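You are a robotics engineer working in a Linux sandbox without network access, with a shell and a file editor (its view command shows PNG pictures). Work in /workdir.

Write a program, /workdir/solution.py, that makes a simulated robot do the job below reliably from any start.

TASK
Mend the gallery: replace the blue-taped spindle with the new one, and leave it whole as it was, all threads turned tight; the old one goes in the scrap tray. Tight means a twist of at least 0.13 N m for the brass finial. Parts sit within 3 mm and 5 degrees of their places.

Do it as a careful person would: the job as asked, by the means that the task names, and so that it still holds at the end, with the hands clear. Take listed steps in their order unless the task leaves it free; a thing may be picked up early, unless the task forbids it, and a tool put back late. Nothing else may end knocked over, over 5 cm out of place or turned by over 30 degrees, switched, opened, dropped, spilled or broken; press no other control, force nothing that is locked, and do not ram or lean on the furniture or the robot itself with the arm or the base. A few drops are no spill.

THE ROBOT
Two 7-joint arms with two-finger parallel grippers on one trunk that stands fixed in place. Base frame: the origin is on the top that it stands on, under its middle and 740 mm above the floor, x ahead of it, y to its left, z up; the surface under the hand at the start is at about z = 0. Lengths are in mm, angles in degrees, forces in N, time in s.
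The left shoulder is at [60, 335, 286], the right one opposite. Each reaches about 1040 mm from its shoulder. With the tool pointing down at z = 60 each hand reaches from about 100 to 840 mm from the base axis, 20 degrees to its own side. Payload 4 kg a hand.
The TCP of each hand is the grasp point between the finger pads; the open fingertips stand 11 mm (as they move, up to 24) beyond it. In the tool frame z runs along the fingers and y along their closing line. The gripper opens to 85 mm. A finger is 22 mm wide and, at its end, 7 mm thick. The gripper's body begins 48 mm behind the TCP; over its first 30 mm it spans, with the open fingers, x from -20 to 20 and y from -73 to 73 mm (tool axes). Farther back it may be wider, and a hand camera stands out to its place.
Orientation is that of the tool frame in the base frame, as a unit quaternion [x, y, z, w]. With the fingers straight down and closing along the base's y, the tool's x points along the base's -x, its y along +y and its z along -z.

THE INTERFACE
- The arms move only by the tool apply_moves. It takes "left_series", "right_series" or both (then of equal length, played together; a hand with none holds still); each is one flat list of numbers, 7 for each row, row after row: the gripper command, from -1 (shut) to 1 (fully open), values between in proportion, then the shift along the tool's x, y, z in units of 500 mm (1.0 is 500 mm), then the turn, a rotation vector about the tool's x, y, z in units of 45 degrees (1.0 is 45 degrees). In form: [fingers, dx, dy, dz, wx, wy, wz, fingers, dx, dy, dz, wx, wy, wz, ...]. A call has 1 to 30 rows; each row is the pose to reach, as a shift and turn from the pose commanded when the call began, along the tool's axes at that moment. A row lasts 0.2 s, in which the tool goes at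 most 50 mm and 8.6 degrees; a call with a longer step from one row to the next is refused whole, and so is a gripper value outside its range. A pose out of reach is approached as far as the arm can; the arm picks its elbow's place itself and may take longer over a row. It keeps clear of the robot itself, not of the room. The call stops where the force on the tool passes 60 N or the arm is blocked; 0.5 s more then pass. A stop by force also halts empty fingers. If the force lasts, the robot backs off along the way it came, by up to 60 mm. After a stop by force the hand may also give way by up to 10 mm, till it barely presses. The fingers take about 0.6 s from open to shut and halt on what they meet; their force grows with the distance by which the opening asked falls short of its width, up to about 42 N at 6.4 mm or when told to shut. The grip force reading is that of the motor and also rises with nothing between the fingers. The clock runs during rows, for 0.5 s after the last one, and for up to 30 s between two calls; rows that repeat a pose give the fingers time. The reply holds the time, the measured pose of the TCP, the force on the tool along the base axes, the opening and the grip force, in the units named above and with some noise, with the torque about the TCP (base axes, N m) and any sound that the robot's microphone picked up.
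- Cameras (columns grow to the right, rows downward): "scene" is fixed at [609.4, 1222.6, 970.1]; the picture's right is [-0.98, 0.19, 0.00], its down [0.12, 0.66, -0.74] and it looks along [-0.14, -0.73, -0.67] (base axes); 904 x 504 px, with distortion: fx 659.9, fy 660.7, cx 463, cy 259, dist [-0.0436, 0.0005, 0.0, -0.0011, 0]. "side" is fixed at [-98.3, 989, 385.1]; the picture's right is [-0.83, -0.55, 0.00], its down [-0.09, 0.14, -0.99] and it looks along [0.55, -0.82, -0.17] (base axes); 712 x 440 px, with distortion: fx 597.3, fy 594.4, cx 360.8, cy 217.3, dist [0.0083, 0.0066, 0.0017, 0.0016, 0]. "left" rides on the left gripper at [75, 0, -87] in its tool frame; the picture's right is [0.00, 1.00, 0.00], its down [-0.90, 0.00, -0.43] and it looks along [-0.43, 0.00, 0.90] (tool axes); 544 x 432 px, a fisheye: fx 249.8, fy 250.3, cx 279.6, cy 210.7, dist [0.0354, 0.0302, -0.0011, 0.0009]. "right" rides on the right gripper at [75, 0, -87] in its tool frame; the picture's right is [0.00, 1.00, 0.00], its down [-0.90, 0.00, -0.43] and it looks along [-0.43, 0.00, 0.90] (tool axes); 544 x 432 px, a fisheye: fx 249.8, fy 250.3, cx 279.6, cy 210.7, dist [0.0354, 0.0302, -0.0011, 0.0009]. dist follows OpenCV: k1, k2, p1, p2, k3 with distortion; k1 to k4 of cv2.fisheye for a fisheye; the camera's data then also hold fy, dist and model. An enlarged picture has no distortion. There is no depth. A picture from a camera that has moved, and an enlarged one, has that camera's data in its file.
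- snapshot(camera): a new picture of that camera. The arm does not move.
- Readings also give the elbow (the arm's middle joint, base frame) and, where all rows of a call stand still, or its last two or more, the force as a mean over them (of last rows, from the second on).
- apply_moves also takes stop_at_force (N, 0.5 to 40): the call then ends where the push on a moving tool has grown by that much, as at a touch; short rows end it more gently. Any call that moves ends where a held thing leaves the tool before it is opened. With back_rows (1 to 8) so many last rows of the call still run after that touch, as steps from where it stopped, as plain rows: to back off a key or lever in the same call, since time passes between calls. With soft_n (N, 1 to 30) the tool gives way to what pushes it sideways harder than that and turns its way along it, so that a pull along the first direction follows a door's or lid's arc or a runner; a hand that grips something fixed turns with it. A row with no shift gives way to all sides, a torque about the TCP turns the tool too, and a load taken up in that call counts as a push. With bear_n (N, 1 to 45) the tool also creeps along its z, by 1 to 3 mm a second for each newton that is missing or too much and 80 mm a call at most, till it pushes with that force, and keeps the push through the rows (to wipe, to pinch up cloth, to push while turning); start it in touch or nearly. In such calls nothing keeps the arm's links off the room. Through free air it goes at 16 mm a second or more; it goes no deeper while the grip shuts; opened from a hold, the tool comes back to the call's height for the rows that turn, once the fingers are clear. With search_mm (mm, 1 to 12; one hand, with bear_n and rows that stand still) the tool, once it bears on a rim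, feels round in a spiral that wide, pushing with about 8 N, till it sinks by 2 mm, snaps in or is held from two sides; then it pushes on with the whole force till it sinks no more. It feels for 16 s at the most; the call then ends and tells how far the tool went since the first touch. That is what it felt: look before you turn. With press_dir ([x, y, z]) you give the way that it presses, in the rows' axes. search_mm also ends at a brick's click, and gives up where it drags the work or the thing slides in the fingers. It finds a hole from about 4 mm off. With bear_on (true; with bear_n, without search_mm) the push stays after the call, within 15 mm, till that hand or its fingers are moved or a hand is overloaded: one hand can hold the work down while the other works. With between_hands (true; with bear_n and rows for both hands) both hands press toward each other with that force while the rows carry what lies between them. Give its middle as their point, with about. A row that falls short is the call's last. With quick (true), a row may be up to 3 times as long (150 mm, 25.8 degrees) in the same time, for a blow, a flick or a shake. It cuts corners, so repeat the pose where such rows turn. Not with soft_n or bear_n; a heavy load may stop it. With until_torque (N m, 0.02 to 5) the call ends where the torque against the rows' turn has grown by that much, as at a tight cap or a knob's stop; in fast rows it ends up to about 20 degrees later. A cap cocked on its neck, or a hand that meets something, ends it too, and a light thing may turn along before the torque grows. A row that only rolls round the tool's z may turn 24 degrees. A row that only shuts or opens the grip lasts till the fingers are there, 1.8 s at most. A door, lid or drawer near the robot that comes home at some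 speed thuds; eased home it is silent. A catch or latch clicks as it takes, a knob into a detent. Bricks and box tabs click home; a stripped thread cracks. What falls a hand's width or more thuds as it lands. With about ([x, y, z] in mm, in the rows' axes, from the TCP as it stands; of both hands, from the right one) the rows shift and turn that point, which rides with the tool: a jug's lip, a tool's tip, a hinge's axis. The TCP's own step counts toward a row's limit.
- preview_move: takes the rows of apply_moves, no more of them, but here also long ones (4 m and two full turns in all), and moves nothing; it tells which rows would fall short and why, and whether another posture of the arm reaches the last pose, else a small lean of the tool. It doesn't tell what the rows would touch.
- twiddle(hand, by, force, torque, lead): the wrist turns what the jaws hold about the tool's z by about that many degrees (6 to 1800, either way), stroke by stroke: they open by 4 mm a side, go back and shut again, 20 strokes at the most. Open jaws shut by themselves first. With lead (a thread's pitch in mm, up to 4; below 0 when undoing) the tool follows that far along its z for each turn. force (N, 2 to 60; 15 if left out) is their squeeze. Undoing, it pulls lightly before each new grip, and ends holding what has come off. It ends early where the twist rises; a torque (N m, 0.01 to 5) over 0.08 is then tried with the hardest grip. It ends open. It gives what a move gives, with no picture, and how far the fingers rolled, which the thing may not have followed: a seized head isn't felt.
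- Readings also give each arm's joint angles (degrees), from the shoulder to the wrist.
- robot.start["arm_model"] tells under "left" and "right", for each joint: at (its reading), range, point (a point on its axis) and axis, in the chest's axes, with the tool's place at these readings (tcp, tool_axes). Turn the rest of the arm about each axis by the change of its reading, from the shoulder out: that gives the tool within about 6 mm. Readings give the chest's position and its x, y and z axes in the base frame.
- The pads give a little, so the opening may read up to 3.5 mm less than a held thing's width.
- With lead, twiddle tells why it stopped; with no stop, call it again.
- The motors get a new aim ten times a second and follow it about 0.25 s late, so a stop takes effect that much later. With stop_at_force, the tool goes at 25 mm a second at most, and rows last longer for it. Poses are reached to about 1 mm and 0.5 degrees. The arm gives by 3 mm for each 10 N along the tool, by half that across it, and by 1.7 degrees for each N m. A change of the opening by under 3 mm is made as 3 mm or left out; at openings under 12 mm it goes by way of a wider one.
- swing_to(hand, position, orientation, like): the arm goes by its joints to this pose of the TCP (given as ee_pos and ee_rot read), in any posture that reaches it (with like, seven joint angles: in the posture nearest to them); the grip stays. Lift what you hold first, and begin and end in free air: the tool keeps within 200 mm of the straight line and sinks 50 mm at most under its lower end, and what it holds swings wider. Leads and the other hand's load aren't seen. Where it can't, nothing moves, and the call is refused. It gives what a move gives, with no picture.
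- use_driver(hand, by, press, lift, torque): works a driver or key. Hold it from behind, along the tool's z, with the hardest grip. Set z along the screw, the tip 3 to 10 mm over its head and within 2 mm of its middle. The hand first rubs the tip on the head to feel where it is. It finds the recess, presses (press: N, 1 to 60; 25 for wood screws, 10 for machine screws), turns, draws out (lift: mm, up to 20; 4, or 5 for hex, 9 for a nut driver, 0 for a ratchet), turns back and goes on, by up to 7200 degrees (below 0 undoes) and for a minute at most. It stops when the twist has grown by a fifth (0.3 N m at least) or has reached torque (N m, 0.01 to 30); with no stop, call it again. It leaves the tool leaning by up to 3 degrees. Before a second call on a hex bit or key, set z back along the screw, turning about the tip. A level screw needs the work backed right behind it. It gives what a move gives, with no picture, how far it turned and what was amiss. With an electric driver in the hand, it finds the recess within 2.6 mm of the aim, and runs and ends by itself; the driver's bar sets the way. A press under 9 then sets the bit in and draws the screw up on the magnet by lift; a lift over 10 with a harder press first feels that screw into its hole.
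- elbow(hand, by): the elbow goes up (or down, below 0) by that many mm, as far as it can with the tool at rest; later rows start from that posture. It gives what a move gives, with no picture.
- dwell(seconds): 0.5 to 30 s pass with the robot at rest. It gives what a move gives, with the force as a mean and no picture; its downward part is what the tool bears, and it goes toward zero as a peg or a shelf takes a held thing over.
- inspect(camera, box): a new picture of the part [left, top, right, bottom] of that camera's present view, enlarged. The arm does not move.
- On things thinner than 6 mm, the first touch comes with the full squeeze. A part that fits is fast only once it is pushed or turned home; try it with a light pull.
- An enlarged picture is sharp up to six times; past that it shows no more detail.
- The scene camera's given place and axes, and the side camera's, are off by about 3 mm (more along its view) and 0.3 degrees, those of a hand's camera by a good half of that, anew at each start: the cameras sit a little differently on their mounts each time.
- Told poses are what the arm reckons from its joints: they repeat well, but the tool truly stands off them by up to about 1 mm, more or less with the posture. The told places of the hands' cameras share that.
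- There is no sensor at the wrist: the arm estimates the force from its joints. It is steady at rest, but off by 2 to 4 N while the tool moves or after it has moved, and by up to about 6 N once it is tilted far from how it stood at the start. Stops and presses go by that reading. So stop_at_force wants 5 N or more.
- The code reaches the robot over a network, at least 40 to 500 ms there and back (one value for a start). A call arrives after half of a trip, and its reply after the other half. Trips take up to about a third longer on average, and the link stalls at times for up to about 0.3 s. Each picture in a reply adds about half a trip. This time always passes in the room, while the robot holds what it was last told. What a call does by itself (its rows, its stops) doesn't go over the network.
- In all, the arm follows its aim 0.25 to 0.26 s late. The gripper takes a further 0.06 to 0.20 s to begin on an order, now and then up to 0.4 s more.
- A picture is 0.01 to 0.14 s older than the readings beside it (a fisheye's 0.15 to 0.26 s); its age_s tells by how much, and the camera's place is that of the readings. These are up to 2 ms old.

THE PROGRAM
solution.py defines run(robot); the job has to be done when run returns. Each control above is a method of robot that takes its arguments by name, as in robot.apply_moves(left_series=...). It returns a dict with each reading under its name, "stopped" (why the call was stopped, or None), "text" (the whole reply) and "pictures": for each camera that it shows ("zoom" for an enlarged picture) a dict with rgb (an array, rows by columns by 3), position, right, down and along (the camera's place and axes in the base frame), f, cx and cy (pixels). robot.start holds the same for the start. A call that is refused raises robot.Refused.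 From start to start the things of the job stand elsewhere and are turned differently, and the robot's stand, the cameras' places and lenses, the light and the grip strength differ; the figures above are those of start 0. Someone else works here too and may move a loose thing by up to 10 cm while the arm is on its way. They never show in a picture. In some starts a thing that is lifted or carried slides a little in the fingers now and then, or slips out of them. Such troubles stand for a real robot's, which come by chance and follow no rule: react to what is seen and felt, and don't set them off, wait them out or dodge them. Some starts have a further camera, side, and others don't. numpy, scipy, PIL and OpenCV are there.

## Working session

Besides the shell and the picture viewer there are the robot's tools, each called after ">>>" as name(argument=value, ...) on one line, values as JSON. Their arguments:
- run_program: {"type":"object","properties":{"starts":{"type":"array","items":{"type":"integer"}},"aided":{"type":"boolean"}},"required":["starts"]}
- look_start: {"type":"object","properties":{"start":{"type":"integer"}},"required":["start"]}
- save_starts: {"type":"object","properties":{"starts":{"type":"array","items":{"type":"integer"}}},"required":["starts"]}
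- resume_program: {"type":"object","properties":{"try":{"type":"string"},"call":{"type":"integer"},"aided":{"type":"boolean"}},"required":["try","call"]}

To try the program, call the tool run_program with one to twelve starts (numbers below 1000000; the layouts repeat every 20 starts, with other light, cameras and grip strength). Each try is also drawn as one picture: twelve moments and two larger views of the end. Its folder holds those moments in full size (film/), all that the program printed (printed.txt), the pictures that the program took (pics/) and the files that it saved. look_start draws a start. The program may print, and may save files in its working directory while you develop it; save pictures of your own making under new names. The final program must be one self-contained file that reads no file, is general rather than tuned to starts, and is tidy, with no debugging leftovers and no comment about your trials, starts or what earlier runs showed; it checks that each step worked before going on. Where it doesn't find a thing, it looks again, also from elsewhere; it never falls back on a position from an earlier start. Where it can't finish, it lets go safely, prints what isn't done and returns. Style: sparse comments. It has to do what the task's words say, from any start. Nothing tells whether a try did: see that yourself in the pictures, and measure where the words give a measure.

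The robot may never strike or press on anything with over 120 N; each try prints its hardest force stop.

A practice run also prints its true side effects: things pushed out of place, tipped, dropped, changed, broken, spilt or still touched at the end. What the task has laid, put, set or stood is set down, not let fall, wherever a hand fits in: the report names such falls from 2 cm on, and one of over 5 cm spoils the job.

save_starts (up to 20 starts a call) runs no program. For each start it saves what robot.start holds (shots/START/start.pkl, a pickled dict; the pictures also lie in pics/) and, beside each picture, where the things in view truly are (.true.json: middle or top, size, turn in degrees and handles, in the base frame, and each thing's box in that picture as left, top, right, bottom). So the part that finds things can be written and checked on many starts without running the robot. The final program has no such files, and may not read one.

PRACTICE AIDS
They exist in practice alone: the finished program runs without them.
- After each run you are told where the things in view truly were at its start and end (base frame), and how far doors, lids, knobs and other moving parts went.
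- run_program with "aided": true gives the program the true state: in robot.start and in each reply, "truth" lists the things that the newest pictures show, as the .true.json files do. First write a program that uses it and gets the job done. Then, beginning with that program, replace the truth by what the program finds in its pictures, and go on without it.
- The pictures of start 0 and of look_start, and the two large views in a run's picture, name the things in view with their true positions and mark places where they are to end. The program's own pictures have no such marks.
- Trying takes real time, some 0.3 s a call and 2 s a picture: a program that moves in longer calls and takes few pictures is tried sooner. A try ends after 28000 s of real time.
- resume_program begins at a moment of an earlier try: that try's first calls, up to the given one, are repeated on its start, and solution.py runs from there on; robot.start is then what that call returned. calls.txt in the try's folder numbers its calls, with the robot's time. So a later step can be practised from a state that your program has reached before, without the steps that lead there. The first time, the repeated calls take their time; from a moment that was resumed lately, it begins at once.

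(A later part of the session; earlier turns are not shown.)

```bash
cd /workdir && cat src/c_vision.py
```

```text
# ---------------------------------------------------------------- vision

class View:
    """A picture of the hand's camera; `mount` corrects the camera's told place and axes."""

    def __init__(self, picture, mount):
        self.lens = picture
        self.rgb = cv2.GaussianBlur(picture['rgb'].astype(np.float32), (0, 0), 0.8)
        axes = np.column_stack([picture[k] for k in ('right', 'down', 'along')])
        self.told = Pose(np.array(picture['position'], float), Rotation.from_matrix(axes).as_matrix())
        self.remount(mount)

    def remount(self, mount):
        self.eye, self.axes = compose(self.told, Pose(mount[:3], spin(mount[3:])))
        return self

    def project(self, points):
        lens = self.lens
        x, y, z = np.moveaxis((points - self.eye) @ self.axes, -1, 0)
        if lens.get('model') == 'fisheye':
            r = np.hypot(x, y) + 1e-9
            angle = np.arctan2(r, z)
            scale = angle * np.polyval([*lens['dist'][::-1], 1], angle ** 2) / r
        else:
            scale = 1 / np.maximum(z, 1e-3)
        return np.stack([lens['cx'] + lens['f'] * x * scale,
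                         lens['cy'] + lens.get('fy', lens['f']) * y * scale], -1)

    def inside(self, pixels, margin=3):
        size = np.array(self.rgb.shape[1::-1])
        return ((pixels > margin) & (pixels < size - 1 - margin)).all(-1)

    def sample(self, pixels, image=None):
        image = self.rgb if image is None else image
        flat = pixels.reshape(-1, 2).astype(np.float32)
        rows = np.resize(flat, (len(flat) // 1024 + 1, 1024, 2))
        values = cv2.remap(image, rows, None, cv2.INTER_LINEAR, borderMode=cv2.BORDER_REPLICATE)
        return values.reshape(-1, *image.shape[2:])[:len(flat)].reshape(*pixels.shape[:-1], *image.shape[2:])

    def find(self, mask, points):
        pixels = self.project(points)
        return self.sample(pixels, mask) * self.inside(pixels)

    def pixel_size(self, point):
        return np.linalg.norm(point - self.eye) / self.lens['f']

    def outline(self, shape, pose):
        """The shape's edge points in its own frame, their pixels and their normals in the picture."""
        local, tangents = shape.outline(pose.R.T @ (self.eye - pose.p))
        points = place(pose, local)
        pixels = self.project(points)
        across = unit((self.project(points + 0.1 * tangents @ pose.R.T) - pixels)[:, ::-1] * [1, -1])
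        seen = np.flatnonzero(self.inside(pixels))
        cell = max(2.0, 0.8 / self.pixel_size(pose.p))
        keep = seen[np.unique(np.round(pixels[seen] / cell), axis=0, return_index=True)[1]]
        return local[keep], pixels[keep], across[keep]

    def contrast(self, pixels, across):
        step = self.sample(pixels + 1.2 * across) - self.sample(pixels - 1.2 * across)
        return np.linalg.norm(step, axis=-1)

    def edges(self, pixels, across, reach):
        """Offset and strength of the plainest edge within `reach` pixels of each point."""
        offsets = np.arange(-math.ceil(2 * reach) - 1, math.ceil(2 * reach) + 2) / 2
        lines = pixels[:, None] + offsets[:, None] * across[:, None]
        side = across[:, None, ::-1] * [1, -1]
        strength = sum(self.contrast(lines + k * side, across[:, None]) for k in (-1.5, 0, 1.5)) / 3
        a, b, c = strength[:, :-2], strength[:, 1:-1], strength[:, 2:]
        peaks = np.where((b >= a) & (b > c), b, 0)
        best = np.argmax(peaks * np.exp(-0.5 * (offsets[1:-1] / reach) ** 2), 1)
        pick = np.arange(len(best)), best
        fine = (a - c)[pick] / np.minimum((a - 2 * b + c)[pick], -1e-6) / 4
        return offsets[1:-1][best] + np.clip(fine, -0.25, 0.25), peaks[pick]


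def sweep(views, shape, pose, reach, ways=(X, Y)):
    """Shift a pose by up to `reach` mm along two ways, to where its outline lies best on edges; with a score."""
    step = max(reach / 16, 0.8 * min(view.pixel_size(pose.p) for view in views))
    run = np.arange(-math.ceil(reach / step), math.ceil(reach / step) + 1) * step
    shifts = grid(run, run)[:, :2] @ ways
    score, count = np.zeros(len(shifts)), 0
    for view in views:
        local, _, across = view.outline(shape, pose)
        if len(local):
            pixels = view.project(place(pose, local) + shifts[:, None])
            wide = across * max(1.0, 0.6 * step / view.pixel_size(pose.p))
            score += np.tanh(view.contrast(pixels, wide) / 40).sum(1)
            count += len(local)
    return Pose(pose.p + shifts[np.argmax(score)], pose.R), score.max() / max(count, 1)


def fit(views, shape, guess, give, reach, axes=np.eye(3)):
    """Fit a shape to the edges within `reach` mm of a guess.

    `give` says how far it may be off, along and about the axes (mm, degrees). Several views may
    disagree a little. Returns the pose and the share of the outline that lies on an edge.
    """
    give = vec(*give, *[0.5 * (len(views) > 1)] * 2 * len(views))
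    free = give > 0
    pose, _ = sweep(views, shape, guess, reach, axes.T[np.argsort(-give[:3], kind='stable')[:2]])
    state = np.zeros(len(give))
    state[:3] = (pose.p - guess.p) @ axes
    slips = state[6:].reshape(-1, 2)

    def posed(values):
        state[free] = values
        return Pose(guess.p + axes @ state[:3], spin(axes @ state[3:6]) @ guess.R)

    def misfit(values):
        now, parts = posed(values), [values / give[free]]
        for view, slip, local, found, across, weight in matches:
            off = (view.project(place(now, local)) - found) * view.pixel_size(now.p) + slip
            parts.append(weight * np.arcsinh(np.sum(off * across, -1) / 0.12))
        return np.concatenate(parts)

    for width in [3] * (len(views) > 1) + [1.5, 0.75, 0.5, 0.4]:
        matches, hits = [], []
        for view, slip in zip(views, slips):
            local, pixels, across = view.outline(shape, pose)
            if len(local):
                size = view.pixel_size(pose.p)
                pixels = pixels + slip / size
                sharpness = max(0.9, 0.3 / size, 0.002 * view.lens['f'])
                offset, strength = view.edges(pixels, across, max(2.0, width / size, 1.3 * sharpness))
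                weight = 0.5 * np.clip((strength - 6) / 20, 0, 1)
                matches.append((view, slip, local, pixels + offset[:, None] * across, across, weight))
                hits.append((strength > 10) & (np.abs(offset) < sharpness))
        if not matches:
            return pose, 0.0
        pose = posed(least_squares(misfit, state[free].copy(), max_nfev=15).x)
    return pose, float(np.concatenate(hits).mean()) * (np.abs(slips).max() < 2)


def measure(name, views, shape, guesses, give, reach, least, axes=np.eye(3)):
    """The best fit from one of the guesses; later ones have to be plainly better."""
    fits = [fit(views, shape, guess, give, reach, axes) for guess in guesses]
    best = max(share for _, share in fits)
    if best < least:
        raise Trouble(f'the {name} is not where it should be')
    return next(pose for pose, share in fits if share > best - 0.03)


def tints(rgb):
    """Redness (red over green) and yellowness (green over blue), as logarithms."""
    return -np.diff(np.log(rgb + 4), axis=-1)


class Colours:
    """Tells materials apart, by the light's grey and the bench's colour as seen on the spot."""

    def __init__(self, view):
        found = tints(view.rgb)[(view.rgb.min(-1) > 70) & (view.rgb.max(-1) < 250)]
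        self.grey, self.bench = np.median(found, 0), None
        for _ in range(4):
            self.grey = np.median(found[np.abs(found - self.grey).max(1) < 0.08], 0)

    def mask(self, view, name):
        red, yellow = np.moveaxis(tints(view.rgb) - self.grey, -1, 0)
        found = {'brass': (yellow > 0.4) & (yellow > red + 0.15) & (red > -0.1),
                 'spindle': (red > 0.28) & (yellow > 0.14) & (yellow < red + 0.15),
                 'tape': (red + yellow < -0.5) & (yellow < -0.2),
                 'tray': (red > 0.45) & (yellow < 0.1)}[name]
        return (found & (view.rgb.max(-1) > 45)).astype(np.float32)

    def bare(self, view):
        off = np.abs(tints(view.rgb) - tints(self.bench)).max(-1)
        return ((off < 0.11) & (view.rgb.mean(-1) > 0.68 * self.bench.mean())).astype(np.float32)

    def wood(self, view):
        red, yellow = np.moveaxis(tints(view.rgb) - tints(self.bench), -1, 0)
        return ((red > 0.18) & (yellow > 0.1) & (yellow < red + 0.15) & (view.rgb.max(-1) > 45)).astype(np.float32)

    def over_bare_bench(self, views, points):
        """Points that some view sees against the bare bench: nothing can be there."""
        return np.any([view.find(self.bare(view), points) > 0.5 for view in views], 0)


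class Plan:
    """A map of the bench on which pictures are laid out at a given height."""
    STEP = 2.0

    def __init__(self):
        xs, ys = np.arange(0, 860, self.STEP), np.arange(-160, 640, self.STEP)
        self.points = grid(xs, ys).reshape(len(xs), len(ys), 3)

    def lay(self, view, image, z):
        return view.find(image, self.points + z * UP)

    def at(self, image, points):
        cells = np.round((points - self.points[0, 0])[..., :2] / self.STEP).astype(int)
        cells = np.clip(cells, 0, np.array(image.shape[:2]) - 1)
        return image[cells[..., 0], cells[..., 1]]

    def disc(self, radius):
        size = 2 * round(radius / self.STEP) + 1
        return cv2.getStructuringElement(cv2.MORPH_ELLIPSE, (size, size))

    def mean(self, image, radius):
        disc = self.disc(radius).astype(np.float32)
        return cv2.filter2D(image, -1, disc / disc.sum())

    def peaks(self, score, least, spacing=20):
        score = cv2.GaussianBlur(score, (0, 0), 1.0)
        tops = (score >= cv2.dilate(score, self.disc(spacing))) & (score > least)
        return list(self.points[tops][np.argsort(-score[tops])])

    def balls(self, mask, least):
        return self.peaks(1.5 * self.mean(mask, 13) - 1.5 * self.mean(mask, 26), least)

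    def bars(self, mask, length, width, least, where):
        """Middles and directions of bars that stand out from what is round them."""
        run = np.arange(-(length // 4) - 8, length // 4 + 9) * self.STEP
        offsets = grid(run, run).reshape(len(run), len(run), 3)
        yaws, scores = np.arange(0, 180, 600 / length), []
        for yaw in yaws:
            beyond = (np.abs(offsets @ spin(UP * yaw))[..., :2] - (length / 2, width / 2)).max(-1)
            inner, outer = beyond < 0, (beyond > 2) & (beyond < 12)
            scores.append(cv2.filter2D(mask, -1, inner / inner.sum() - outer / outer.sum()))
        best = np.argmax(scores, 0)
        return [(p, yaws[self.at(best, p)]) for p in self.peaks(np.max(scores, 0) * where, least, length / 3)]

    def blobs(self, mask, close):
        mask = cv2.morphologyEx((mask > 0.5).astype(np.uint8), cv2.MORPH_CLOSE, self.disc(close))
        count, labels = cv2.connectedComponents(mask)
        return sorted((self.points[labels == k] for k in range(1, count)), key=len, reverse=True)


PLAN = Plan()
LEVEL = (4, 4, 0, 0, 0, 0)


def frame_between(near, far):
    return upright(at_height((near + far) / 2, 0), azimuth(far - near))


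def gallery_in(view, colours):
    balls = []
    for spot in PLAN.balls(PLAN.lay(view, colours.mask(view, 'brass'), RAIL_TOP + BALL[2]), 0.3)[:6]:
        pose, share = fit([view], FINIAL, upright(at_height(spot, RAIL_TOP)), LEVEL, 8)
        balls.append((pose.p, share))
    pairs = [(s + t, a, b) for a, s in balls for b, t in balls
             if a[0] < b[0] and abs(apart(a, b) - 2 * POST_X) < 8 and min(s, t) > 0.45]
    return frame_between(*max(pairs, key=lambda pair: pair[0])[1:]) if pairs else None


def tray_in(view, colours):
    for points in PLAN.blobs(PLAN.lay(view, colours.mask(view, 'tray'), 35), 4)[:2]:
        centre, size, angle = cv2.minAreaRect(points[:, :2].astype(np.float32))
        if 158 < max(size) < 190 and 90 < min(size) < 120:
            return upright(vec(*centre, 0), angle + 90 * (size[0] < size[1]))
    return None


def standing_spindles(views, colours, foot):
    """Places where a slim upright thing of the spindles' wood shows in all the views."""
    scores = []
    for view in views:
        wood = colours.mask(view, 'spindle')
        column = np.mean([PLAN.lay(view, wood, foot + z) for z in range(12, 100, 12)], 0)
        scores.append(1.5 * PLAN.mean(column, 4) - 1.2 * PLAN.mean(column, 20))
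    return PLAN.peaks(np.mean(scores, 0).astype(np.float32), 0.3)


def clearance_in(views, colours):
    """For each place on the plan, the distance to the nearest spot not seen as bare bench."""
    bare = cv2.medianBlur(colours.over_bare_bench(views, PLAN.points).astype(np.uint8), 5)
    return cv2.distanceTransform(bare, cv2.DIST_L2, 5) * PLAN.STEP


def laid_out(views, mask_of, z):
    return np.mean([PLAN.lay(view, mask_of(view), z) for view in views], 0)


def bars_in(views, colours, length, width, least, where):
    """Bars that show by hiding the bench or by their wood."""
    found = []
    for mask_of in (lambda view: 1 - colours.bare(view), colours.wood):
        bars = PLAN.bars(laid_out(views, mask_of, 8) ** 2, length, width, least, where)[:2]
        found += [(p, yaw) for p, yaw in bars if all(apart(p, known) > 8 for known, _ in found)]
    return found


# ---------------------------------------------------------------- loose parts

def lying(middle, along, yaw, height, rise=0.0):
    """A turned part on its side, its top toward `yaw`, with the point `along` its axis over `middle`."""
    R = spin(UP * yaw) @ spin(Y * (90 - rise))
    return Pose(at_height(middle - along * R[:, 2], height), R)


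def pose_at_rest(views, shape, guesses):
    """The best of the likeliest guesses, unless the part plainly fits better propped otherwise. As from `fit`."""
    swept = sorted((sweep(views, shape, guess, 14) for guess in guesses), key=lambda found: -found[1])
    fits = [fit(views, shape, pose, (5, 5, 0, 0, 0, 10), 3) for pose, _ in swept[:6]]
    best = max(fits, key=lambda found: found[1])
    propped = max((fit(views, shape, pose, (5, 5, 5, 8, 8, 5), 4) for pose, _ in fits), key=lambda found: found[1])
    return propped if propped[1] > best[1] + 0.12 else best


def pinch(point, above, yaw, lean, tips=25.0):
    """The grip on a point that is so far `above` its support, with the fingertips just clear of that."""
    R = down(yaw, lean)
    height = -tips * R[2, 2] + 11 * abs(R[2, 0])
    return Pose(point + R[:, 2] * (height - above) / R[2, 2], R)


def around_ball(ball, yaw, lean, depth=7.0):
    R = down(yaw, lean)
    return Pose(ball - depth * R[:, 2], R)


class Part:
    """A part's slant is the angle from the tool's axis to its own, toward the camera."""
    span, least_fit = 0.0, 0.58

    def __init__(self, name):
        self.name = name
        self.left_at = self.spot = None

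    def is_itself(self, views, colours, pose):
        return True

    def gripped(self, pose, tool):
        """Its pose once the fingers have shut on it."""
        return pose

    def may_rest(self, slant):
        return True


class Finial(Part):
    shape = held_shape = FINIAL
    widths, gap, size, sight = (26, 40), 38.0, 36.0, (20 * UP, 30)

    def __init__(self, name, post):
        super().__init__(name)
        self.post, self.seated = post, None

    def sightings(self, views, colours, where):
        brass = laid_out(views, lambda view: colours.mask(view, 'brass'), 18)
        rests = [(yaw, 11, 5.2) for yaw in range(0, 360, 10)]
        rests += [(yaw, *rest) for yaw in range(0, 360, 20) for rest in ((9, 35), (24, -25), (33, -50), (38, -70))]
        return [(p, [upright(p)] + [lying(p, 20, *rest) for rest in rests])
                for p in PLAN.balls(brass * where, 0.22)[:3]]

    def grips(self, pose):
        ball, axis = place(pose, BALL), pose.R[:, 2]
        if axis[2] > 0.7:
            return [around_ball(ball, yaw, lean) for lean in (FINIAL_LEAN, 20, 35)
                    for yaw in (-90, 0, -45, 45, 90, -135, 135)]
        if axis[2] < -0.5:
            return [pinch(place(pose, 6 * UP), 7, azimuth(axis) + turn, lean)
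                    for turn in (0, 180, 45, -45, 135, -135, 90, -90) for lean in (0, 15, 30)]
        square = [pinch(ball - 6 * axis * (abs(turn) == 90), 13.4, azimuth(axis) + turn, lean)
                  for turn in (0, 180, 40, -40, 90, -90, 140, -140) for lean in (15, 0, -20, 37)]
        return square + [pinch(ball - 6 * axis, 11, yaw, lean) for yaw in range(-180, 180, 15) for lean in (8, 18, 30)]

    def gripped(self, pose, tool):
        """The pads turn a lying finial square to themselves."""
        R = spin(UP * nearest_turn(heading(tool.R) - azimuth(pose.R[:, 2]), 0, 90)) @ pose.R
        return Pose(place(pose, BALL) - R @ BALL, R)

    def resting(self, slant):
        """The hand's heading and lean that stand it up, or else lay it down."""
        return -90, -slant if -45 < slant < 25 else 0


class Rail(Part):
    shape, held_shape, least_fit = RAIL, RAIL_FRONT, 0.7
    widths, gap, size, span, sight = (30, 14), 46.0, 150.0, 120.0, (vec(POST_X - 20, 0, 14), 36)

    def sightings(self, views, colours, where):
        tilts = [spin(Y * pitch) @ spin(X * roll) for pitch in (0, 3, -3, 6, -6) for roll in (0, 90, 20, -20, 50, -50)]
        return [(p, [self.resting_at(p, spin(UP * nearest_turn(yaw, 0, 180)) @ tilt) for tilt in tilts])
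                for p, yaw in bars_in(views, colours, 270, 30, 0.3, where)]

    def resting_at(self, middle, R):
        """With its lowest corner on the bench."""
        return Pose(at_height(middle, np.abs(R[2]) @ (135, 15, 7)) - 7 * R[:, 2], R)

    def grips(self, pose):
        middle = place(pose, vec(8, 0, 7))
        R = max((pose.R @ spin(X * roll) for roll in (0, 90, -90)), key=lambda R: R[2, 2])
        above = 7 if np.allclose(R, pose.R) else 15
        return [compose(Pose(middle, R), pinch(0 * X, above, 0, lean, 23)) for lean in (0, 12, 24)]

    def resting(self, slant):
        return 0, -slant


class Spindle(Part):
    shape = held_shape = SPINDLE
    widths, gap, size, span, sight = (15,), 28.0, 70.0, 50.0, (53 * UP, 36)

    def __init__(self, name, taped):
        super().__init__(name)
        self.taped = taped

    def sightings(self, views, colours, where):
        if self.taped:
            spots = PLAN.peaks(PLAN.mean(laid_out(views, lambda view: colours.mask(view, 'tape'), 15), 8) * where, 0.2)
        else:
            spots = [p for p, _ in bars_in(views, colours, 104, 14, 0.3, where)]
        rests = (7.8, 0), (22, 18), (22, -18), (30, 0)
        return [(p, [lying(p, 53, yaw, *rest) for yaw in range(0, 180, 6) for rest in rests]) for p in spots[:4]]

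    def is_itself(self, views, colours, pose):
        axis = place(pose, np.outer(range(20, 87, 2), UP))
        return self.taped == (max(view.find(colours.mask(view, 'tape'), axis).sum() for view in views) > 2)

    def grips(self, pose):
        return [pinch(place(pose, (53 + way * shift) * UP), 7.8, azimuth(-way * pose.R[:, 2]), lean)
                for lean in (-25, 0, 20, 37) for shift in (0, 35) for way in (1, -1)]

    def gripped(self, pose, tool):
        """Its two ends are alike; the one toward the camera counts as its foot."""
        return compose(pose, Pose(SPINDLE.length * UP, spin(180 * X))) if pose.R[:, 2] @ tool.R[:, 0] > 0 else pose

    def resting(self, slant):
        return 0, max(-90 - slant, -55)

    def may_rest(self, slant):
        return slant < -75
```

```bash
cd /workdir && sed -n 245,420p src/e_job.py
```

```text
            if self.arm.has_room(tool) and not self.collides(np.vstack([hand, place(tool, WRIST)]), spare):
                hidden = np.sum(~self.colours.over_bare_bench(views, hand))
                failed = sum(apart(old.p, tool.p) < 5 and np.abs(old.R - tool.R).max() < 0.1 for old in self.blocked)
                cost = rank + 2 * max(hidden - 6, 0) + 20 * self.crowds(hand, part) + 40 * failed
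                choices.append((cost, rank, tool, gap))
        for _, _, tool, gap in sorted(choices):
            if self.arm.reaches(Pose(at_height(tool.p, self.arm.aim.p[2]), tool.R), tool):
                self.reach_in(part, tool, gap=gap)
                self.take(part, part.gripped(pose, tool))
                part.spot = None
                return
        if part is self.rail:
            self.drag_clear(place(pose, part.shape.hull))
        raise Trouble(f'the {part.name} lies out of reach')

    def drag_clear(self, corners):
        """Slide what lies too near the gallery for the hand away from it, under the shut fingertips."""
        top = at_height(corners.mean(0), corners[:, 2].max())
        y = place(inverse(self.gallery), top)[1]
        shift = (88 if y > 0 else -115) - y
        if shift * y > 0:
            R = down(self.yaw + math.copysign(90, y), 10)
            self.arm.travel(Pose(top - 24 * R[:, 2] + 25 * UP, R), 0)
            if self.arm.feel(-(top[2] + 20) * UP):
                pressed = self.arm.aim.p - 2 * UP
                self.arm.go(pressed, pressed + shift * self.gallery.R[:, 1], step=5)

    def check_load(self):
        """Whether the load has slid or tipped in the fingers; if so, its new pose in them is kept."""
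        part, held, tool = self.arm.load, self.arm.load_pose, self.arm.pose
        view = self.view_held(part, held)
        guesses = [compose(tool, compose(Pose(0 * X, spin(tip * Y)), self.arm.hold)) for tip in (0, -4, 4, -10, 10)]
        pose = measure(part.name, [view], part.held_shape, guesses, (4, 0.5, 4, 0.1, 4, 0.3), 7, 0.4, tool.R)
        local, tangents = part.held_shape.outline(place(inverse(held), view.eye))
        across = unit(np.cross(place(held, local) - view.eye, tangents @ held.R.T))
        moved = np.abs(np.sum((place(pose, local) - place(held, local)) * across, -1))
        if np.percentile(moved, 90) < 0.5:
            return False
        self.arm.hold = compose(inverse(tool), pose)
        return True

    def gauge_load(self, point):
        """A picture tells little of the load's distance; touch a point of known height with its foot."""
        hover = self.arm.aim
        self.arm.go(self.arm.tool_for(upright(point + 7 * UP)))
        if self.arm.feel(-14 * UP):
            held = self.arm.load_pose
            ray = held.p - compose(self.arm.pose, self.camera).p
            held = Pose(held.p + ray * (point[2] - held.p[2]) / ray[2], held.R)
            self.arm.hold = compose(inverse(self.arm.pose), held)
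        self.arm.go(at_height(self.arm.aim.p, hover.p[2]), hover)

    def hover(self, spot, R):
        """Bring the load's middle over a spot, its underside 45 mm above it."""
        middle = R @ place(self.arm.hold, self.arm.load.shape.hull).mean(0)
        self.arm.travel(Pose(at_height(spot - middle, spot[2] + 45 + self.arm.hang(R)), R))

    def set_down(self, level):
        touched = self.arm.feel((level - 8 + self.arm.hang(self.arm.aim.R) - self.arm.aim.p[2]) * UP)
        if not touched or self.arm.pose.p[2] - self.arm.hang(self.arm.aim.R) > level + 10:
            raise Trouble(f'the {self.arm.load.name} does not come to rest')
        self.arm.let_go()

    def park(self, part):
        if part is self.rail and not self.right_way_up():
            self.turn_over(part)
        if part.spot is None:
            self.reserve_spot(part, (0, -160) if part is self.rail else (30, -190))
        spot, part.spot = part.spot, None
        turn, lean = part.resting(self.arm.slant)
        self.hover(spot, down(self.yaw + turn, lean))
        with suppress(Trouble):
            self.check_load()
        self.arm.go(Pose(self.arm.aim.p, down(self.yaw + turn, part.resting(self.arm.slant)[1])))
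        self.set_down(0)
        part.spot = spot

    def seat(self, locate, lead_in, slack, caught=lambda: False):
        """Lower the held turned part into its place; where it stands proud, look again and feel round."""
        hover = self.arm.aim
        for shift in SEARCH:
            goal = locate()
            self.arm.settle(self.arm.tool_for(upright(goal + shift + (lead_in + 3) * UP)), self.arm.hold.p[None])
            self.arm.feel(-(lead_in + 8) * UP)
            if self.arm.load_pose.p[2] - goal[2] < slack or caught():
                self.arm.let_go()
                return
            self.arm.go(self.arm.aim.p + 10 * UP, hover)
        raise Trouble(f'the {self.arm.load.name} does not go into its place')

    # ---- finials

    def measure_on_post(self, finial):
        """A finial's foot, and by how many degrees it is unscrewed; the rail in the same views is the datum."""
        foot = self.on_gallery(finial.post, z=RAIL_TOP).p
        views = self.from_both_sides(foot + BALL + 3 * UP, RAIL_TOP + 82, 26)
        guesses = [upright(foot + z * UP) for z in (0, 3, 6)]
        foot = measure(finial.name, views, FINIAL, guesses, (3, 3, 3, 0, 0, 0), 5, 0.5).p
        home = Pose(at_height(foot - finial.post * self.gallery.R[:, 0], POST_TOP), self.gallery.R)
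        height = foot[2] - measure('rail', views, RAIL, [home], (2, 2, 2, 0, 0, 0.3), 2, 0.4, home.R).p[2]
        if finial.seated is None:
            finial.seated = height
        return foot, (height - finial.seated) / PITCH * 360

    def measure_stud(self, finial):
        post = self.on_gallery(finial.post, z=POST_TOP)
        return measure('stud', [self.zoom(post.p + 18 * UP, 16)], STUD_END, [post], (2, 2, 0, 0, 0, 0), 4, 0.5).p

    def see_stud_bare(self, finial):
        above = self.on_gallery(finial.post, z=RAIL_TOP + 80).p
        self.stand(above, self.outward(above))
        self.measure_stud(finial)

    def turning_grip(self, foot, roll):
        """Close to the shoulder the grip is higher up the ball and leans outward."""
        yaw, away = self.outward(foot) + roll, spin(UP * self.outward(foot)) @ Y
        tool = around_ball(foot + BALL, yaw, 0, 14)
        for lean in np.arange(0, 8, 0.25):
            if self.arm.has_room(tool):
                break
            R = spin(away * lean) @ down(yaw)
            tool = Pose(foot + BALL - 19 * R[:, 2], R)
        return tool

    def turn_finial(self, finial, foot, by):
        """Turn a finial stroke by stroke, following its thread; clockwise above zero."""
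        half = math.copysign(self.free_roll(foot), by)
        count = math.ceil(by / (2 * half))
        self.reach_in(finial, self.turning_grip(foot, half))
        for k in range(count):
            z = np.clip(foot[2] - PITCH * by * k / count / 360, RAIL_TOP, RAIL_TOP + THREAD_TURNS * PITCH)
            start, push = self.turning_grip(at_height(foot, z), half), -1.5 if by > 0 and not k else -0.7
            self.arm.stroke(start, by / count, 20 if k else 0, finial.gap, push * UP)

    def leave_finial(self, finial):
        self.arm.grip(finial.gap)
        self.arm.go(self.arm.aim.p + 40 * UP, step=15)

    def unscrew(self, finial):
        """Turn a finial up to the end of its thread, but no farther: a free one falls off easily."""
        for _ in range(4):
            foot, undone = self.measure_on_post(finial)
            if undone > (THREAD_TURNS - 1.5) * 360:
                return at_height(foot, RAIL_TOP + THREAD_TURNS * PITCH)
            margin = 150 if undone else 0
            self.turn_finial(finial, foot, undone + margin - THREAD_TURNS * 360)
            self.leave_finial(finial)
        raise Trouble(f'the {finial.name} does not come loose')

    def on_thread(self, finial):
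        """Whether a small lift of the held finial brings the rail along; a large one would unseat the gallery."""
        start, home, end = self.arm.aim, self.on_gallery(0, z=POST_TOP), self.on_gallery(finial.post, z=RAIL_TOP).p
        before, share = fit([self.zoom(end, 40)], RAIL, home, (3, 3, 0, 0, 0, 0.3), 4, home.R)
        if not self.arm.feel(5 * UP, 15):
            after, _ = fit([self.zoom(end, 40)], RAIL, before, (0.3, 0.3, 4, 0, 0, 0), 6, home.R)
            if share < 0.3 or after.p[2] - before.p[2] < 2:
                return False
        self.arm.go(start, step=2)
        return True

    def lift_finial(self, finial):
        """The last part of a turn frees it, and is made in the grip that lifts it."""
        self.reserve_spot(finial, (0.3 * finial.post, -98))
        foot = self.unscrew(finial)
        roll = min(self.free_roll(foot) - 15, 80)
        grips = [around_ball(foot + BALL + (share + 1) / 2 * UP, self.outward(foot) + share * roll, FINIAL_LEAN)
                 for share in np.linspace(-1, 1, 5)]
        for _ in range(5):
            self.reach_in(finial, grips[0])
            self.take(finial, upright(foot))
            self.arm.go(*grips[1:])
            if not self.on_thread(finial):
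                return self.draw_out(14)
            self.arm.let_go()
        raise Trouble(f'the {finial.name} does not come free')
```

```bash
cd /workdir && cat src/a_geom.py src/d_arm.py src/z_debug.py; cat ed.py inj.py lg.sh q.sh t12.py
```

```text
"""Replace the blue-taped spindle of the gallery, with the left arm and its camera."""
import math
from collections import namedtuple
from contextlib import suppress
from itertools import combinations, product

import cv2
import numpy as np
from scipy.optimize import least_squares
from scipy.spatial.transform import Rotation

X, Y, UP = np.eye(3)
Pose = namedtuple('Pose', 'p R')


class Trouble(Exception):
    """A step did not work."""


def vec(*values):
    return np.array(values, float)


def grid(xs, ys, zs=(0,)):
    return np.array(list(product(xs, ys, zs)), float)


def unit(v):
    return v / (np.linalg.norm(v, axis=-1, keepdims=True) + 1e-12)


def spin(rotvec):
    return Rotation.from_rotvec(rotvec, degrees=True).as_matrix()


def rotvec(R):
    return Rotation.from_matrix(R).as_rotvec(degrees=True)


def azimuth(v):
    return math.degrees(math.atan2(v[1], v[0]))


def at_height(p, z):
    return vec(p[0], p[1], z)


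def apart(a, b):
    """Distance on the level."""
    return np.linalg.norm((a - b)[..., :2], axis=-1)


def nearest_turn(angle, to, period=360):
    return to + (angle - to + period / 2) % period - period / 2


def upright(p, yaw=0.0):
    return Pose(np.array(p, float), spin(UP * yaw))


def place(pose, points):
    return pose.p + points @ pose.R.T


def compose(a, b):
    return Pose(a.p + a.R @ b.p, a.R @ b.R)


def inverse(a):
    return Pose(-a.R.T @ a.p, a.R.T)


def down(yaw, lean=0.0):
    """Tool pointing down, its camera toward `yaw`, its body leaning that way by `lean`."""
    return spin(UP * yaw) @ np.diag([1.0, -1.0, -1.0]) @ spin(-Y * lean)


def heading(R):
    q = Rotation.from_matrix(R @ down(0).T).as_quat()
    return math.degrees(2 * math.atan2(q[2], q[3]))



# ---------------------------------------------------------------- arm

class Arm:
    """One arm; `load` is the part that it holds and `hold` that part's pose in the tool frame."""

    def __init__(self, robot, side):
        self.robot, self.side, self.reply = robot, side, robot.start
        self.aim, self.gap = self.pose, self.width
        self.load = self.hold = None
        self.shoulder = np.add(robot.start['chest position'], robot.start['arm_model'][side]['point'][1])

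    def reading(self, name):
        return np.array(self.reply[f'{self.side}_{name}'], float)

    @property
    def pose(self):
        return Pose(self.reading('ee_pos'), Rotation.from_quat(self.reading('ee_rot')).as_matrix())

    @property
    def width(self):
        return float(self.reading('width'))

    @property
    def load_pose(self):
        return compose(self.pose, self.hold)

    @property
    def slant(self):
        return math.degrees(math.atan2(self.hold.R[0, 2], -self.hold.R[2, 2]))

    def wrist(self, pose):
        return pose.p - 309.5 * pose.R[:, 2] - self.shoulder

    def has_room(self, pose):
        """Whether the elbow can fold far enough for this pose of the tool."""
        return np.linalg.norm(self.wrist(pose)) > 247

    def yaw_of(self, pose):
        """The tool's heading, counted so that the wrist never rolls through its stop."""
        return nearest_turn(heading(pose.R), azimuth(self.wrist(pose)))

    def hang(self, R):
        """How far the hand and its load reach below the TCP in that attitude."""
        points = [hand_points(self.gap)] + ([place(self.hold, self.load.shape.hull)] if self.load else [])
        return -(np.vstack(points) @ R[2]).min()

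    def tool_for(self, goal, R=None):
        """The pose of the tool that puts the load at `goal`; a turned part may face any way."""
        if not isinstance(self.load.shape, Lathe):
            return compose(goal, inverse(self.hold))
        R = self.aim.R if R is None else R
        R = Rotation.align_vectors([goal.R[:, 2]], [R @ self.hold.R[:, 2]])[0].as_matrix() @ R
        return Pose(goal.p - R @ self.hold.p, R)

    def rows(self, steps):
        rows = []
        for gap, pose in steps:
            shift, turn = compose(inverse(self.aim), pose)
            rows += [min(gap / 42.5 - 1, 1), *(shift / 500), *(rotvec(turn) / 45)]
        return {f'{self.side}_series': list(map(float, rows))}

    def play(self, steps, **options):
        """Run (gap, pose) rows. True if a touch that was asked for ended them."""
        for k in range(0, len(steps), 30):
            batch, start = steps[k:k + 30], self.aim
            self.reply = self.robot.apply_moves(**self.rows(batch), **options)
            self.gap, self.aim = batch[-1]
            stopped, short = self.reply['stopped'] or '', 'out of reach' in self.reply['text']
            if "row's line" in stopped:
                way = unit(self.aim.p - start.p)
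                self.aim = Pose(start.p + way * (way @ (self.pose.p - start.p)), self.aim.R)
            elif stopped or short:
                self.aim = self.pose
            if self.load and (self.width < 4 or 'left the' in stopped):
                raise Trouble(f'the {self.unload().name} slipped out of the fingers')
            if short or stopped and 'stop_at_force' not in options:
                raise Trouble(stopped or 'a pose is out of reach')
            if stopped:
                return True
        return False

    def path(self, targets, gap, step):
        steps, a = [], self.aim
        for target in targets:
            b = target if isinstance(target, Pose) else Pose(target, a.R)
            yaws = self.yaw_of(a), self.yaw_of(b if b is target else a)
            ends = [vec(*end.p, yaw, *rotvec(down(yaw).T @ end.R)) for end, yaw in zip((a, b), yaws)]
            shift, roll, lean = map(np.linalg.norm, np.split(ends[1] - ends[0], (3, 4)))
            count = max(1, math.ceil(shift / step), math.ceil((roll + lean) / 8.4))
            steps += [(gap, Pose(row[:3], down(row[3]) @ spin(row[4:]))) for row in np.linspace(*ends, count + 1)[1:]]
            a = b
        return steps

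    def reaches(self, *targets):
        steps = self.path(targets, self.gap, 40)
        steps = steps[::-math.ceil(len(steps) / 30)][::-1]
        return 'would fall short: row' not in self.robot.preview_move(**self.rows(steps))['text']

    def go(self, *targets, gap=None, step=40, **options):
        """Move through poses or points."""
        steps = self.path(targets, self.gap if gap is None else gap, step)
        return self.play(steps + steps[-1:] * (not options), **options)

    def way_to(self, pose):
        """A way that passes over the gallery, unless the pose is straight above or below."""
        if apart(self.aim.p, pose.p) < 10 and np.linalg.norm(rotvec(pose.R @ self.aim.R.T)) < 4:
            return [pose]
        hang = max(self.hang(pose.R), self.hang(self.aim.R))
        z = max(GALLERY_CLEAR + hang, pose.p[2], min(self.aim.p[2], BENCH_CLEAR))
        way = [at_height(self.aim.p, z)] if self.aim.p[2] < z - 1 else []
        return way + [Pose(at_height(pose.p, z), pose.R)] + [pose] * bool(z > pose.p[2])

    def travel(self, pose, gap=None):
        self.go(*self.way_to(pose), gap=gap)

    def swing(self, pose, **options):
        if self.aim.p[2] < 345:
            self.go(at_height(self.aim.p, 350))
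        self.reply = self.robot.swing_to(hand=self.side, position=pose.p.tolist(),
                                         orientation=Rotation.from_matrix(pose.R).as_quat().tolist(), **options)
        self.aim = self.pose

    def straighten(self):
        """A twisted arm runs into its joints' limits; bring its elbow back up and its hand down."""
        if abs(self.reading('joint angles')[2]) > 40 or self.aim.R[2, 2] > -0.7:
            self.swing(Pose(self.shoulder + (330, 0, 70), down(0)), like=[0, 5, 0, 90, 0, 85, 0])

    def settle(self, pose, marks=np.zeros((1, 3)), slack=0.45):
        """Go to a pose. The joints stick, so come at it anew until the tool's `marks` are over their places."""
        self.go(pose)
        for k in range(9):
            now = self.pose
            if apart(place(now, marks), place(pose, marks)).max() < slack + 0.03 * k:
                break
            self.aim = Pose(pose.p + 0.4 * (now.p - pose.p), spin(0.4 * rotvec(now.R @ pose.R.T)) @ pose.R)
            away = Pose(pose.p + 1.8 * vec(math.cos(2.4 * k), math.sin(2.4 * k), 1), spin(UP * (-1) ** k) @ pose.R)
            self.play([(self.gap, there) for there in (away, away, pose, pose)])

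    def feel(self, shift, force=6):
        """Move slowly until something is touched."""
        return self.go(self.aim.p + shift, step=4, stop_at_force=force)

    def grip(self, gap):
        self.play([(gap, self.aim)])

    def unload(self):
        self.load.left_at = place(self.load_pose, self.load.shape.hull).mean(0)
        part, self.load = self.load, None
        return part

    def let_go(self):
        self.grip(max(self.unload().gap, self.width + 12))
        self.go(self.aim.p - 45 * self.aim.R[:, 2], step=15)

    def roll_rows(self, start, by, gap):
        count = math.ceil(abs(by) / 23.5)
        return [(gap, Pose(start.p, start.R @ spin(UP * by * k / count))) for k in range(1, count + 1)]

    def stroke(self, start, by, gap, free_gap, shift):
        """Open, roll back to `start`, grip, shift and roll by that many degrees (clockwise from above)."""
        back = self.yaw_of(self.aim) - self.yaw_of(start)
        rows = [(free_gap, self.aim)] + self.roll_rows(self.aim, back, free_gap)
        moved = Pose(start.p + shift, start.R)
        rows += [(free_gap, start), (gap, start), (gap, moved)] + self.roll_rows(moved, by, gap)
        self.play(rows)

    def twist(self, by, torque):
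        """Grip, turn and let go; whether the twist rose to that torque."""
        self.reply = self.robot.twiddle(hand=self.side, by=by, force=40, torque=torque)
        self.aim, self.gap = self.pose, self.width
        return 'torque asked for' in (self.reply['stopped'] or '')


# ======== debugging wrapper (not part of the final program)
import pickle, traceback, inspect as _ins
_LOG=open('dbg.txt','w'); _FITS=[]; _N=[0]; _JOB=[]; _TRUTH={}
np.set_printoptions(suppress=True,linewidth=200)
def _say(*a): print(*a,file=_LOG,flush=True)
def _who():
    return '/'.join([f.function for f in _ins.stack()[2:12][::-1] if f.function[0] not in '_<' and f.function not in('run','measure','go','play','travel','attempt','persist','move','bring','stand','look_from','look','zoom','g','view_held','from_both_sides') and f.filename==_who.__code__.co_filename])
_fit0=fit
def _fit(views,shape,guess,give,reach,axes=np.eye(3)):
    r=_fit0(views,shape,guess,give,reach,axes); w=_who()
    name=[k for k,v in globals().items() if v is shape][0]
    _say('  FIT',len(_FITS),w,name,r[0].p.round(2),'d',(r[0].p-guess.p).round(2),'rot',rotvec(r[0].R@guess.R.T).round(2),'share %.2f'%r[1])
    _FITS.append(dict(who=w,shape=name,pics=[v.lens['_n'] for v in views],eyes=[(v.eye,v.axes) for v in views],pose=tuple(r[0]),guess=tuple(guess),give=give,reach=reach,axes=axes,share=r[1]))
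    return r
fit=_fit
_play0=Arm.play
_INJECT=[]
def _play(self,steps,**o):
    try:
        for inj in list(_INJECT):
            if self.load and inj['part'] in self.load.name and inj['who'] in _who():
                _INJECT.remove(inj); _inject(self,**inj)
        return _play0(self,steps,**o)
    finally:
        P=self.pose; r=self.reply
        _say('#%d'%_N[0],r.get('t'),_who(),P.p,'e',(P.p-self.aim.p).round(1),'yaw %.1f'%self.yaw_of(P),np.degrees(P.R[:2,2]).round(1),'F',r[self.side+'_force'],'Mz',r[self.side+'_moment'][2],'w',self.width,r[self.side+'_grasp_force'],'j',np.round(r[self.side+'_joint angles']).astype(int),(r['stopped'] or '')[:150],*[l[:200] for l in r['text'].split('\n') if 'sound' in l or 'out of reach' in l])
Arm.play=_play
def _inject(arm,part,who,at,yaw=0,lean=0,roll=0):
    J=_JOB[0]; load=arm.load; back=arm.aim; _say('INJECT',part,who,at); print('INJECT',part,at)
    if roll: return _flip(J,arm,load,roll,at)
    arm.travel(Pose(J.on_gallery(*at).p,down(yaw,lean)@spin(X*roll))); arm.load=None
    arm.grip(load.gap+10); arm.go(arm.aim.p-60*arm.aim.R[:,2]); arm.grip(0); arm.travel(Pose(at_height(back.p,max(back.p[2],220)),back.R)); arm.load=load
    arm.grip(0)
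def _flip(J,arm,rail,by,at):
    other=J.other; hold=arm.hold
    arm.travel(Pose(HANDOVER, down(90))); pose=upright(place(arm.load_pose,7*UP)-7*UP,90)
    J.take_end(rail,90-by); arm.let_go(); other.play(other.roll_rows(other.aim,by,0))
    J.reach_in(rail,rail.grips(pose)[0],gap=60); arm.grip(0); other.load=None; other.grip(60); other.go(other.aim.p-90*other.aim.R[:,2]); J.make_room()
    arm.travel(Pose(J.on_gallery(*at).p,down(0))); arm.feel(-60*UP); arm.grip(56); arm.go(arm.aim.p+150*UP); arm.load=rail; arm.grip(0)
_cl0=Job.check_load
def _cl(self,*a,**k):
    h=self.arm.hold; m=_cl0(self,*a,**k); _say('  MOVED',h is not self.arm.hold,h.p.round(1),'slant %.1f'%self.arm.slant,'hold',self.arm.hold.p.round(1)); return m
Job.check_load=_cl
_at0=Job.attempt
def _at(self,step,*a):
    ok=_at0(self,step,*a)
    if not ok:
        m=('FAILED',step.__name__,*[getattr(x,'name','') for x in a[:1]],'|',str(self.setback)[:150],'| t',self.arm.reply.get('t'),'#%d'%_N[0]); _say(*m); print(*m)
    return ok
Job.attempt=_at
class _Spy:
    def __init__(s,r): s._r=r; s.start=r.start; s.Refused=r.Refused; s.pics=[]
    def __getattr__(s,k):
        f=getattr(s._r,k)
        def g(**kw):
            r=f(**kw); _N[0]+=1
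            for p in (r.get('pictures') or {}).values():
                p['_n']=len(s.pics); s.pics.append(dict(p,rgb=cv2.imencode('.png',p['rgb'])[1],who=_who(),call=_N[0]))
                _say('#%d'%_N[0],'PIC',p['_n'],k,_who(),*[(t['name'][:9],t.get('centre'),t['yaw'],t.get('tilt')) for t in r.get('truth') or [] if any(n in t['name'] for n in('finial','spindle','rail','base'))])
            if k=='preview_move': _say('#%d'%_N[0],'PREVIEW',r['text'][:160].replace('\n',' '))
            if k=='twiddle': _say('#%d'%_N[0],'TWIDDLE',r.get('t'),r.get('fingers rolled'),r.get('left_ee_pos'),r.get('left_joint angles'),r['stopped'])
            if k=='swing_to': _say('#%d'%_N[0],'SWING',r.get('t'),r.get(kw['hand']+'_joint angles'),r['stopped'])
            return r
        return g
_ps0=Job.on_thread
def _ps(self,finial):
    r=_ps0(self,finial); _say('  THREAD',_who(),finial.name,r,'share %.2f %.2f rise %.2f'%(_FITS[-2]['share'],_FITS[-1]['share'],_FITS[-1]['pose'][0][2]-_FITS[-2]['pose'][0][2]),'slant %.0f'%self.arm.slant); return r
Job.on_thread=_ps
_seat0=Job.seat
def _seat(self,locate,lead_in,slack,*a):
    G=[]; lg=self.arm.let_go
    def loc(): G.append(locate()); return G[-1]
    def let(): _say('  SEATED',self.arm.load.name,'%.2f'%(self.arm.load_pose.p[2]-G[-1][2]),len(G)); lg()
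    self.arm.let_go=let
    try: return _seat0(self,loc,lead_in,slack,*a)
    finally: del self.arm.let_go
Job.seat=_seat
_init0=Job.__init__
def _init(self,r): _JOB.append(self); _init0(self,r)
Job.__init__=_init
_run=run
def run(robot):
    spy=_Spy(robot)
    _INJECT.extend(_PLANS.get(round(robot.start['left_ee_pos'][0],1),[]))
    try: _run(spy)
    except Exception as e:
        _say(traceback.format_exc()); print('EXC',repr(e)[:200],[f.name for f in traceback.extract_tb(e.__traceback__)][3:])
    finally:
        J=_JOB[0]
        pickle.dump(dict(pics=spy.pics,fits=_FITS,mount=J.mount,grey=getattr(J.colours,'grey',0),bench=getattr(J.colours,'bench',0),gallery=J.gallery and tuple(J.gallery)),open('dbg.pkl','wb'))
_PLANS={}
def sub(p,*pairs):
    p='/workdir/src/'+p; s=open(p).read()
    for a,b in zip(pairs[::2],pairs[1::2]):
        assert s.count(a)==1,(s.count(a),a)
        s=s.replace(a,b)
    open(p,'w').write(s)
def cut(p,a,b,new):
    p='/workdir/src/'+p; s=open(p).read(); i=s.index(a); j=s.index(b,i)
    open(p,'w').write(s[:i]+new+s[j:])
import pickle,re,sys
def plans(P):
    out={round(pickle.load(open(f'/workdir/shots/{s}/start.pkl','rb'))['left_ee_pos'][0],1):[dict(zip(('part','who','at','yaw','lean','roll'),i)) for i in v] for s,v in P.items()}
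    assert len(out)==len(P)
    s=open('/workdir/src/z_debug.py').read()
    s=s[:s.index('\n_PLANS=')]+'\n_PLANS='+repr(out)+'\n'
    open('/workdir/src/z_debug.py','w').write(s)
#!/bin/sh
# lg.sh run from to [width]
awk -v a=$2 -v b=$3 '/^#/{n=substr($1,2)+0} n>=a&&n<=b' runs/$1/dbg.txt | sed -E 's/ +/ /g; s/\[ /[/g; s/ \]/]/g; s/(PIC [0-9]+ [a-z]+ [^ ]+).*/\1/' | cut -c1-${4:-210}
#!/bin/sh
# q.sh run from to [width]: condensed log
./lg.sh $1 $2 $3 ${4:-150} | grep -v "PIC\|settle\|search_bench \[\|back_off\|measure_on_posts \[" | awk '!/FIT/ || /share (0\.[5-9]|1)/ || !/share/'
from ov import *
import time
for r,rng in (('045_start26015',(343,746)),('045_start20018',(252,290))):
    d=load(r); seen=[]; ims=[]
    for f in d['fits']:
        c=d['pics'][f['pics'][0]]['call']
        if f['who'].endswith('pose_at_rest') and rng[0]<c<rng[1] and tuple(f['pics']) not in seen:
            seen.append(tuple(f['pics'])); V=views_of(d,f)
            F=[g for g in d['fits'] if g['pics']==f['pics']]
            spot=at_height(place(Pose(*f['guess']),20*UP),0)
            if r.endswith('15') and apart(spot,vec(467,200,0))>25: continue
            rests = [(yaw, 11, 5.2) for yaw in range(0, 360, 10)]+[(yaw, *rest) for yaw in range(0, 360, 20) for rest in ((9, 35), (24, -25), (33, -50), (38, -70))]
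            t=time.time(); p,s=pose_at_rest(V,FINIAL,[upright(spot)]+[lying(spot,20,*k) for k in rests])
            print(r,c,'old %.2f'%max(g['share'] for g in F),'new %.2f'%s,place(p,20*UP).round(1),p.R[:,2].round(2),'%.1fs'%(time.time()-t))
            if len(ims)<2: ims+=[overlay(v,[(FINIAL,p)],size=300) for v in V]
    if r.endswith('15'): mont(ims,'pics/m.png',2,300)
```

```bash
cd /workdir && cat src/b_shapes.py; cat ov.py; ls runs | tail -8; ls runs/045* | head -20
```

```text
# ---------------------------------------------------------------- shapes

class Lathe:
    """A turned part, given by (z, radius) corners from foot to top."""

    def __init__(self, *corners):
        self.corners = np.array(corners, float)
        self.length = self.corners[-1, 0]
        line = np.vstack([[self.corners[0, 0], 0], self.corners, [self.length, 0]])
        rows, before = [], None
        for a, b in zip(line, line[1:]):
            slope = math.atan2(a[1] - b[1], b[0] - a[0])
            if before is not None:
                rows += [(*a, s) for s in np.linspace(before, slope, 6)]
            rows += [(*c, slope) for c in np.linspace(a, b, 2 + int(np.linalg.norm(b - a)))]
            before = slope
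        z, r, slope = np.array(rows).T[:, :, None]
        around = np.linspace(0, 2 * np.pi, 73)[None]
        cos, sin, one = np.cos(around), np.sin(around), np.ones_like(around)
        self.skin = np.stack([r * cos, r * sin, z * one], -1)
        self.normals = np.stack([np.cos(slope) * cos, np.cos(slope) * sin, np.sin(slope) * one], -1)
        self.hull = self.skin[::3, ::6].reshape(-1, 3)

    def contains(self, points):
        radius = np.interp(points[..., 2], *self.corners.T, left=0, right=0)
        return np.hypot(points[..., 0], points[..., 1]) < radius

    def outline(self, eye):
        """Points of the silhouette seen from `eye`, and its tangents there."""
        facing = np.sum((eye - self.skin) * self.normals, -1)
        both = np.concatenate([self.skin, self.normals], -1)
        found = []
        for f, g in ((facing, both), (facing.T, both.swapaxes(0, 1))):
            flips = f[:-1] * f[1:] < 0
            share = (f[:-1][flips] / (f[:-1][flips] - f[1:][flips]))[:, None]
            found.append(g[:-1][flips] * (1 - share) + g[1:][flips] * share)
        points, normals = np.hsplit(np.vstack(found), 2)
        keep = np.unique(np.round(points / 0.8), axis=0, return_index=True)[1]
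        points, normals, rays = points[keep], unit(normals[keep]), unit(points[keep] - eye)
        along = np.arange(-self.length, self.length, 0.7)[:, None, None]
        free = ~self.contains(points + 0.4 * normals + along * rays).any(0)
        return points[free], np.cross(normals, rays)[free]


class Edges:
    """Fixed edges: points with their tangents."""

    def __init__(self, points, tangents):
        self.points, self.tangents = points, tangents

    def outline(self, eye):
        return self.points, self.tangents


class Group:
    def __init__(self, *members):
        self.members = members

    def outline(self, eye):
        return [np.vstack(part) for part in zip(*[member.outline(eye) for member in self.members])]


class Box:
    """A box on z = 0; an edge shows where one of its two faces does."""

    def __init__(self, length, width, height):
        self.hull = grid((-length / 2, length / 2), (-width / 2, width / 2), (0, height))
        edges = Group(*[line(a, b) for a, b in combinations(self.hull, 2) if np.sum(a != b) == 1])
        self.points, self.tangents = edges.outline(None)
        self.faces = np.sign(self.points - self.hull.mean(0)) * (self.tangents == 0)

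    def outline(self, eye):
        seen = ((eye - self.points) * self.faces > 0).any(1)
        return self.points[seen], self.tangents[seen]


def circle(centre, radius):
    angles = np.linspace(0, 2 * np.pi, 40, endpoint=False)
    out = np.outer(np.cos(angles), X) + np.outer(np.sin(angles), Y)
    return Edges(np.add(centre, radius * out), np.cross(UP, out))


def line(a, b):
    points = np.linspace(a, b, int(math.dist(a, b) / 2))[1:-1]
    return Edges(points, 0 * points + unit(np.subtract(b, a)))


def hand_points(gap):
    """Points on the fingers, the gripper's body and its camera, in the tool frame."""
    fingers = grid((-11, 11), np.outer((-1, 1), (gap / 2 + 2, gap / 2 + 10)).flat, (22, 0, -20, -40))
    body = grid((-24, 24), range(-72, 73, 12), (-48, -90))
    return np.vstack([fingers, body, grid((58, 92), (-20, 0, 20), (-70, -105))])


WRIST = np.vstack([circle((0, 0, z), 45).points[::4] for z in range(-120, -271, -30)])
POST_X = 112.0
SLOTS = (-66.0, -22.0, 22.0, 66.0)
BASE_TOP, POST_TOP, RAIL_TOP, STUD_TOP, GALLERY_CLEAR, BENCH_CLEAR = 31.0, 121.0, 135.0, 144.0, 192.0, 295.0
TENON, SPINDLE_FOOT, BLOCK_FOOT = 8.0, 23.0, 14.0
BALL = 26.0 * UP
THREAD_TURNS, PITCH = 6, 1.0
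FINIAL_LEAN = 8.0

FINIAL = Lathe((0, 11), (11, 11), (11.01, 6), (14, 6), (18, 11.5), (22, 13), (30, 13), (36, 9.7), (40, 2.8))
SPINDLE = Lathe((0, 3), (1, 4), (8, 4), (8.01, 7.5), (15, 7.5), (17, 5), (20.3, 6.8), (21.7, 6.8), (25, 4.9),
                (33.5, 5.9), (43.5, 7.9), (61.5, 7.9), (72, 5.9), (80.2, 4.9), (83.5, 6.8), (85, 6.8),
                (88.2, 5), (90.3, 7.5), (98, 7.5), (98.01, 4), (105, 4), (106, 3))
POST = Group(Lathe((0, 2.9), (22, 2.9), (23, 2)), circle((0, 0, 0), 11))
STUD_END = Group(Lathe((14, 2.9), (22, 2.9), (23, 2)), circle((0, 0, 23), 2))
RAIL = Box(270, 30, 14)
RAIL_HOLE = circle((POST_X, 0, 14), 3.63)
RAIL_FRONT = Group(RAIL, RAIL_HOLE)
RAIL_SOCKET = circle((SLOTS[-1], 0, 14), 4.4)
SOCKET = circle((0, 0, 0), 4.4)

from dev import *
def load(run):
    d=pickle.load(open(f'runs/{run}/dbg.pkl','rb'))
    for p in d['pics']: p['rgb']=cv2.imdecode(p['rgb'],1)
    return d
def views_of(d,f):
    V=[]
    for n,(e,a) in zip(f['pics'],f['eyes']):
        v=View(d['pics'][n],np.zeros(6)); v.eye,v.axes=e,a; V.append(v)
    return V
def tiles(run,sel,size=330,d=None):
    d=d or load(run); ims=[]
    for i,f in enumerate(d['fits']):
        if sel(i,f):
            for v in views_of(d,f):
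                ims.append(label(overlay(v,[(globals()[f['shape']],Pose(*f['pose']))],size=size),f"{run[-7:]} {i} {f['who'][-22:]} {f['share']:.2f}"))
    return ims
if __name__=='__main__':
    run=sys.argv[1]; ids=eval(sys.argv[2]); cols=int(sys.argv[3]); size=int(sys.argv[4])
    mont(tiles(run,lambda i,f:i in ids,size),'pics/m.png',cols,size)
045_start24006
045_start25012
045_start26015
045_start27016
045_start28019
045_start29008
045_start30005
045_start31010
runs/045_start20018:
calls.txt
dbg.pkl
dbg.txt
film
film.png
pics
printed.txt
solution.py

runs/045_start21001:
calls.txt
dbg.pkl
dbg.txt
film
film.png
pics
printed.txt
solution.py
```

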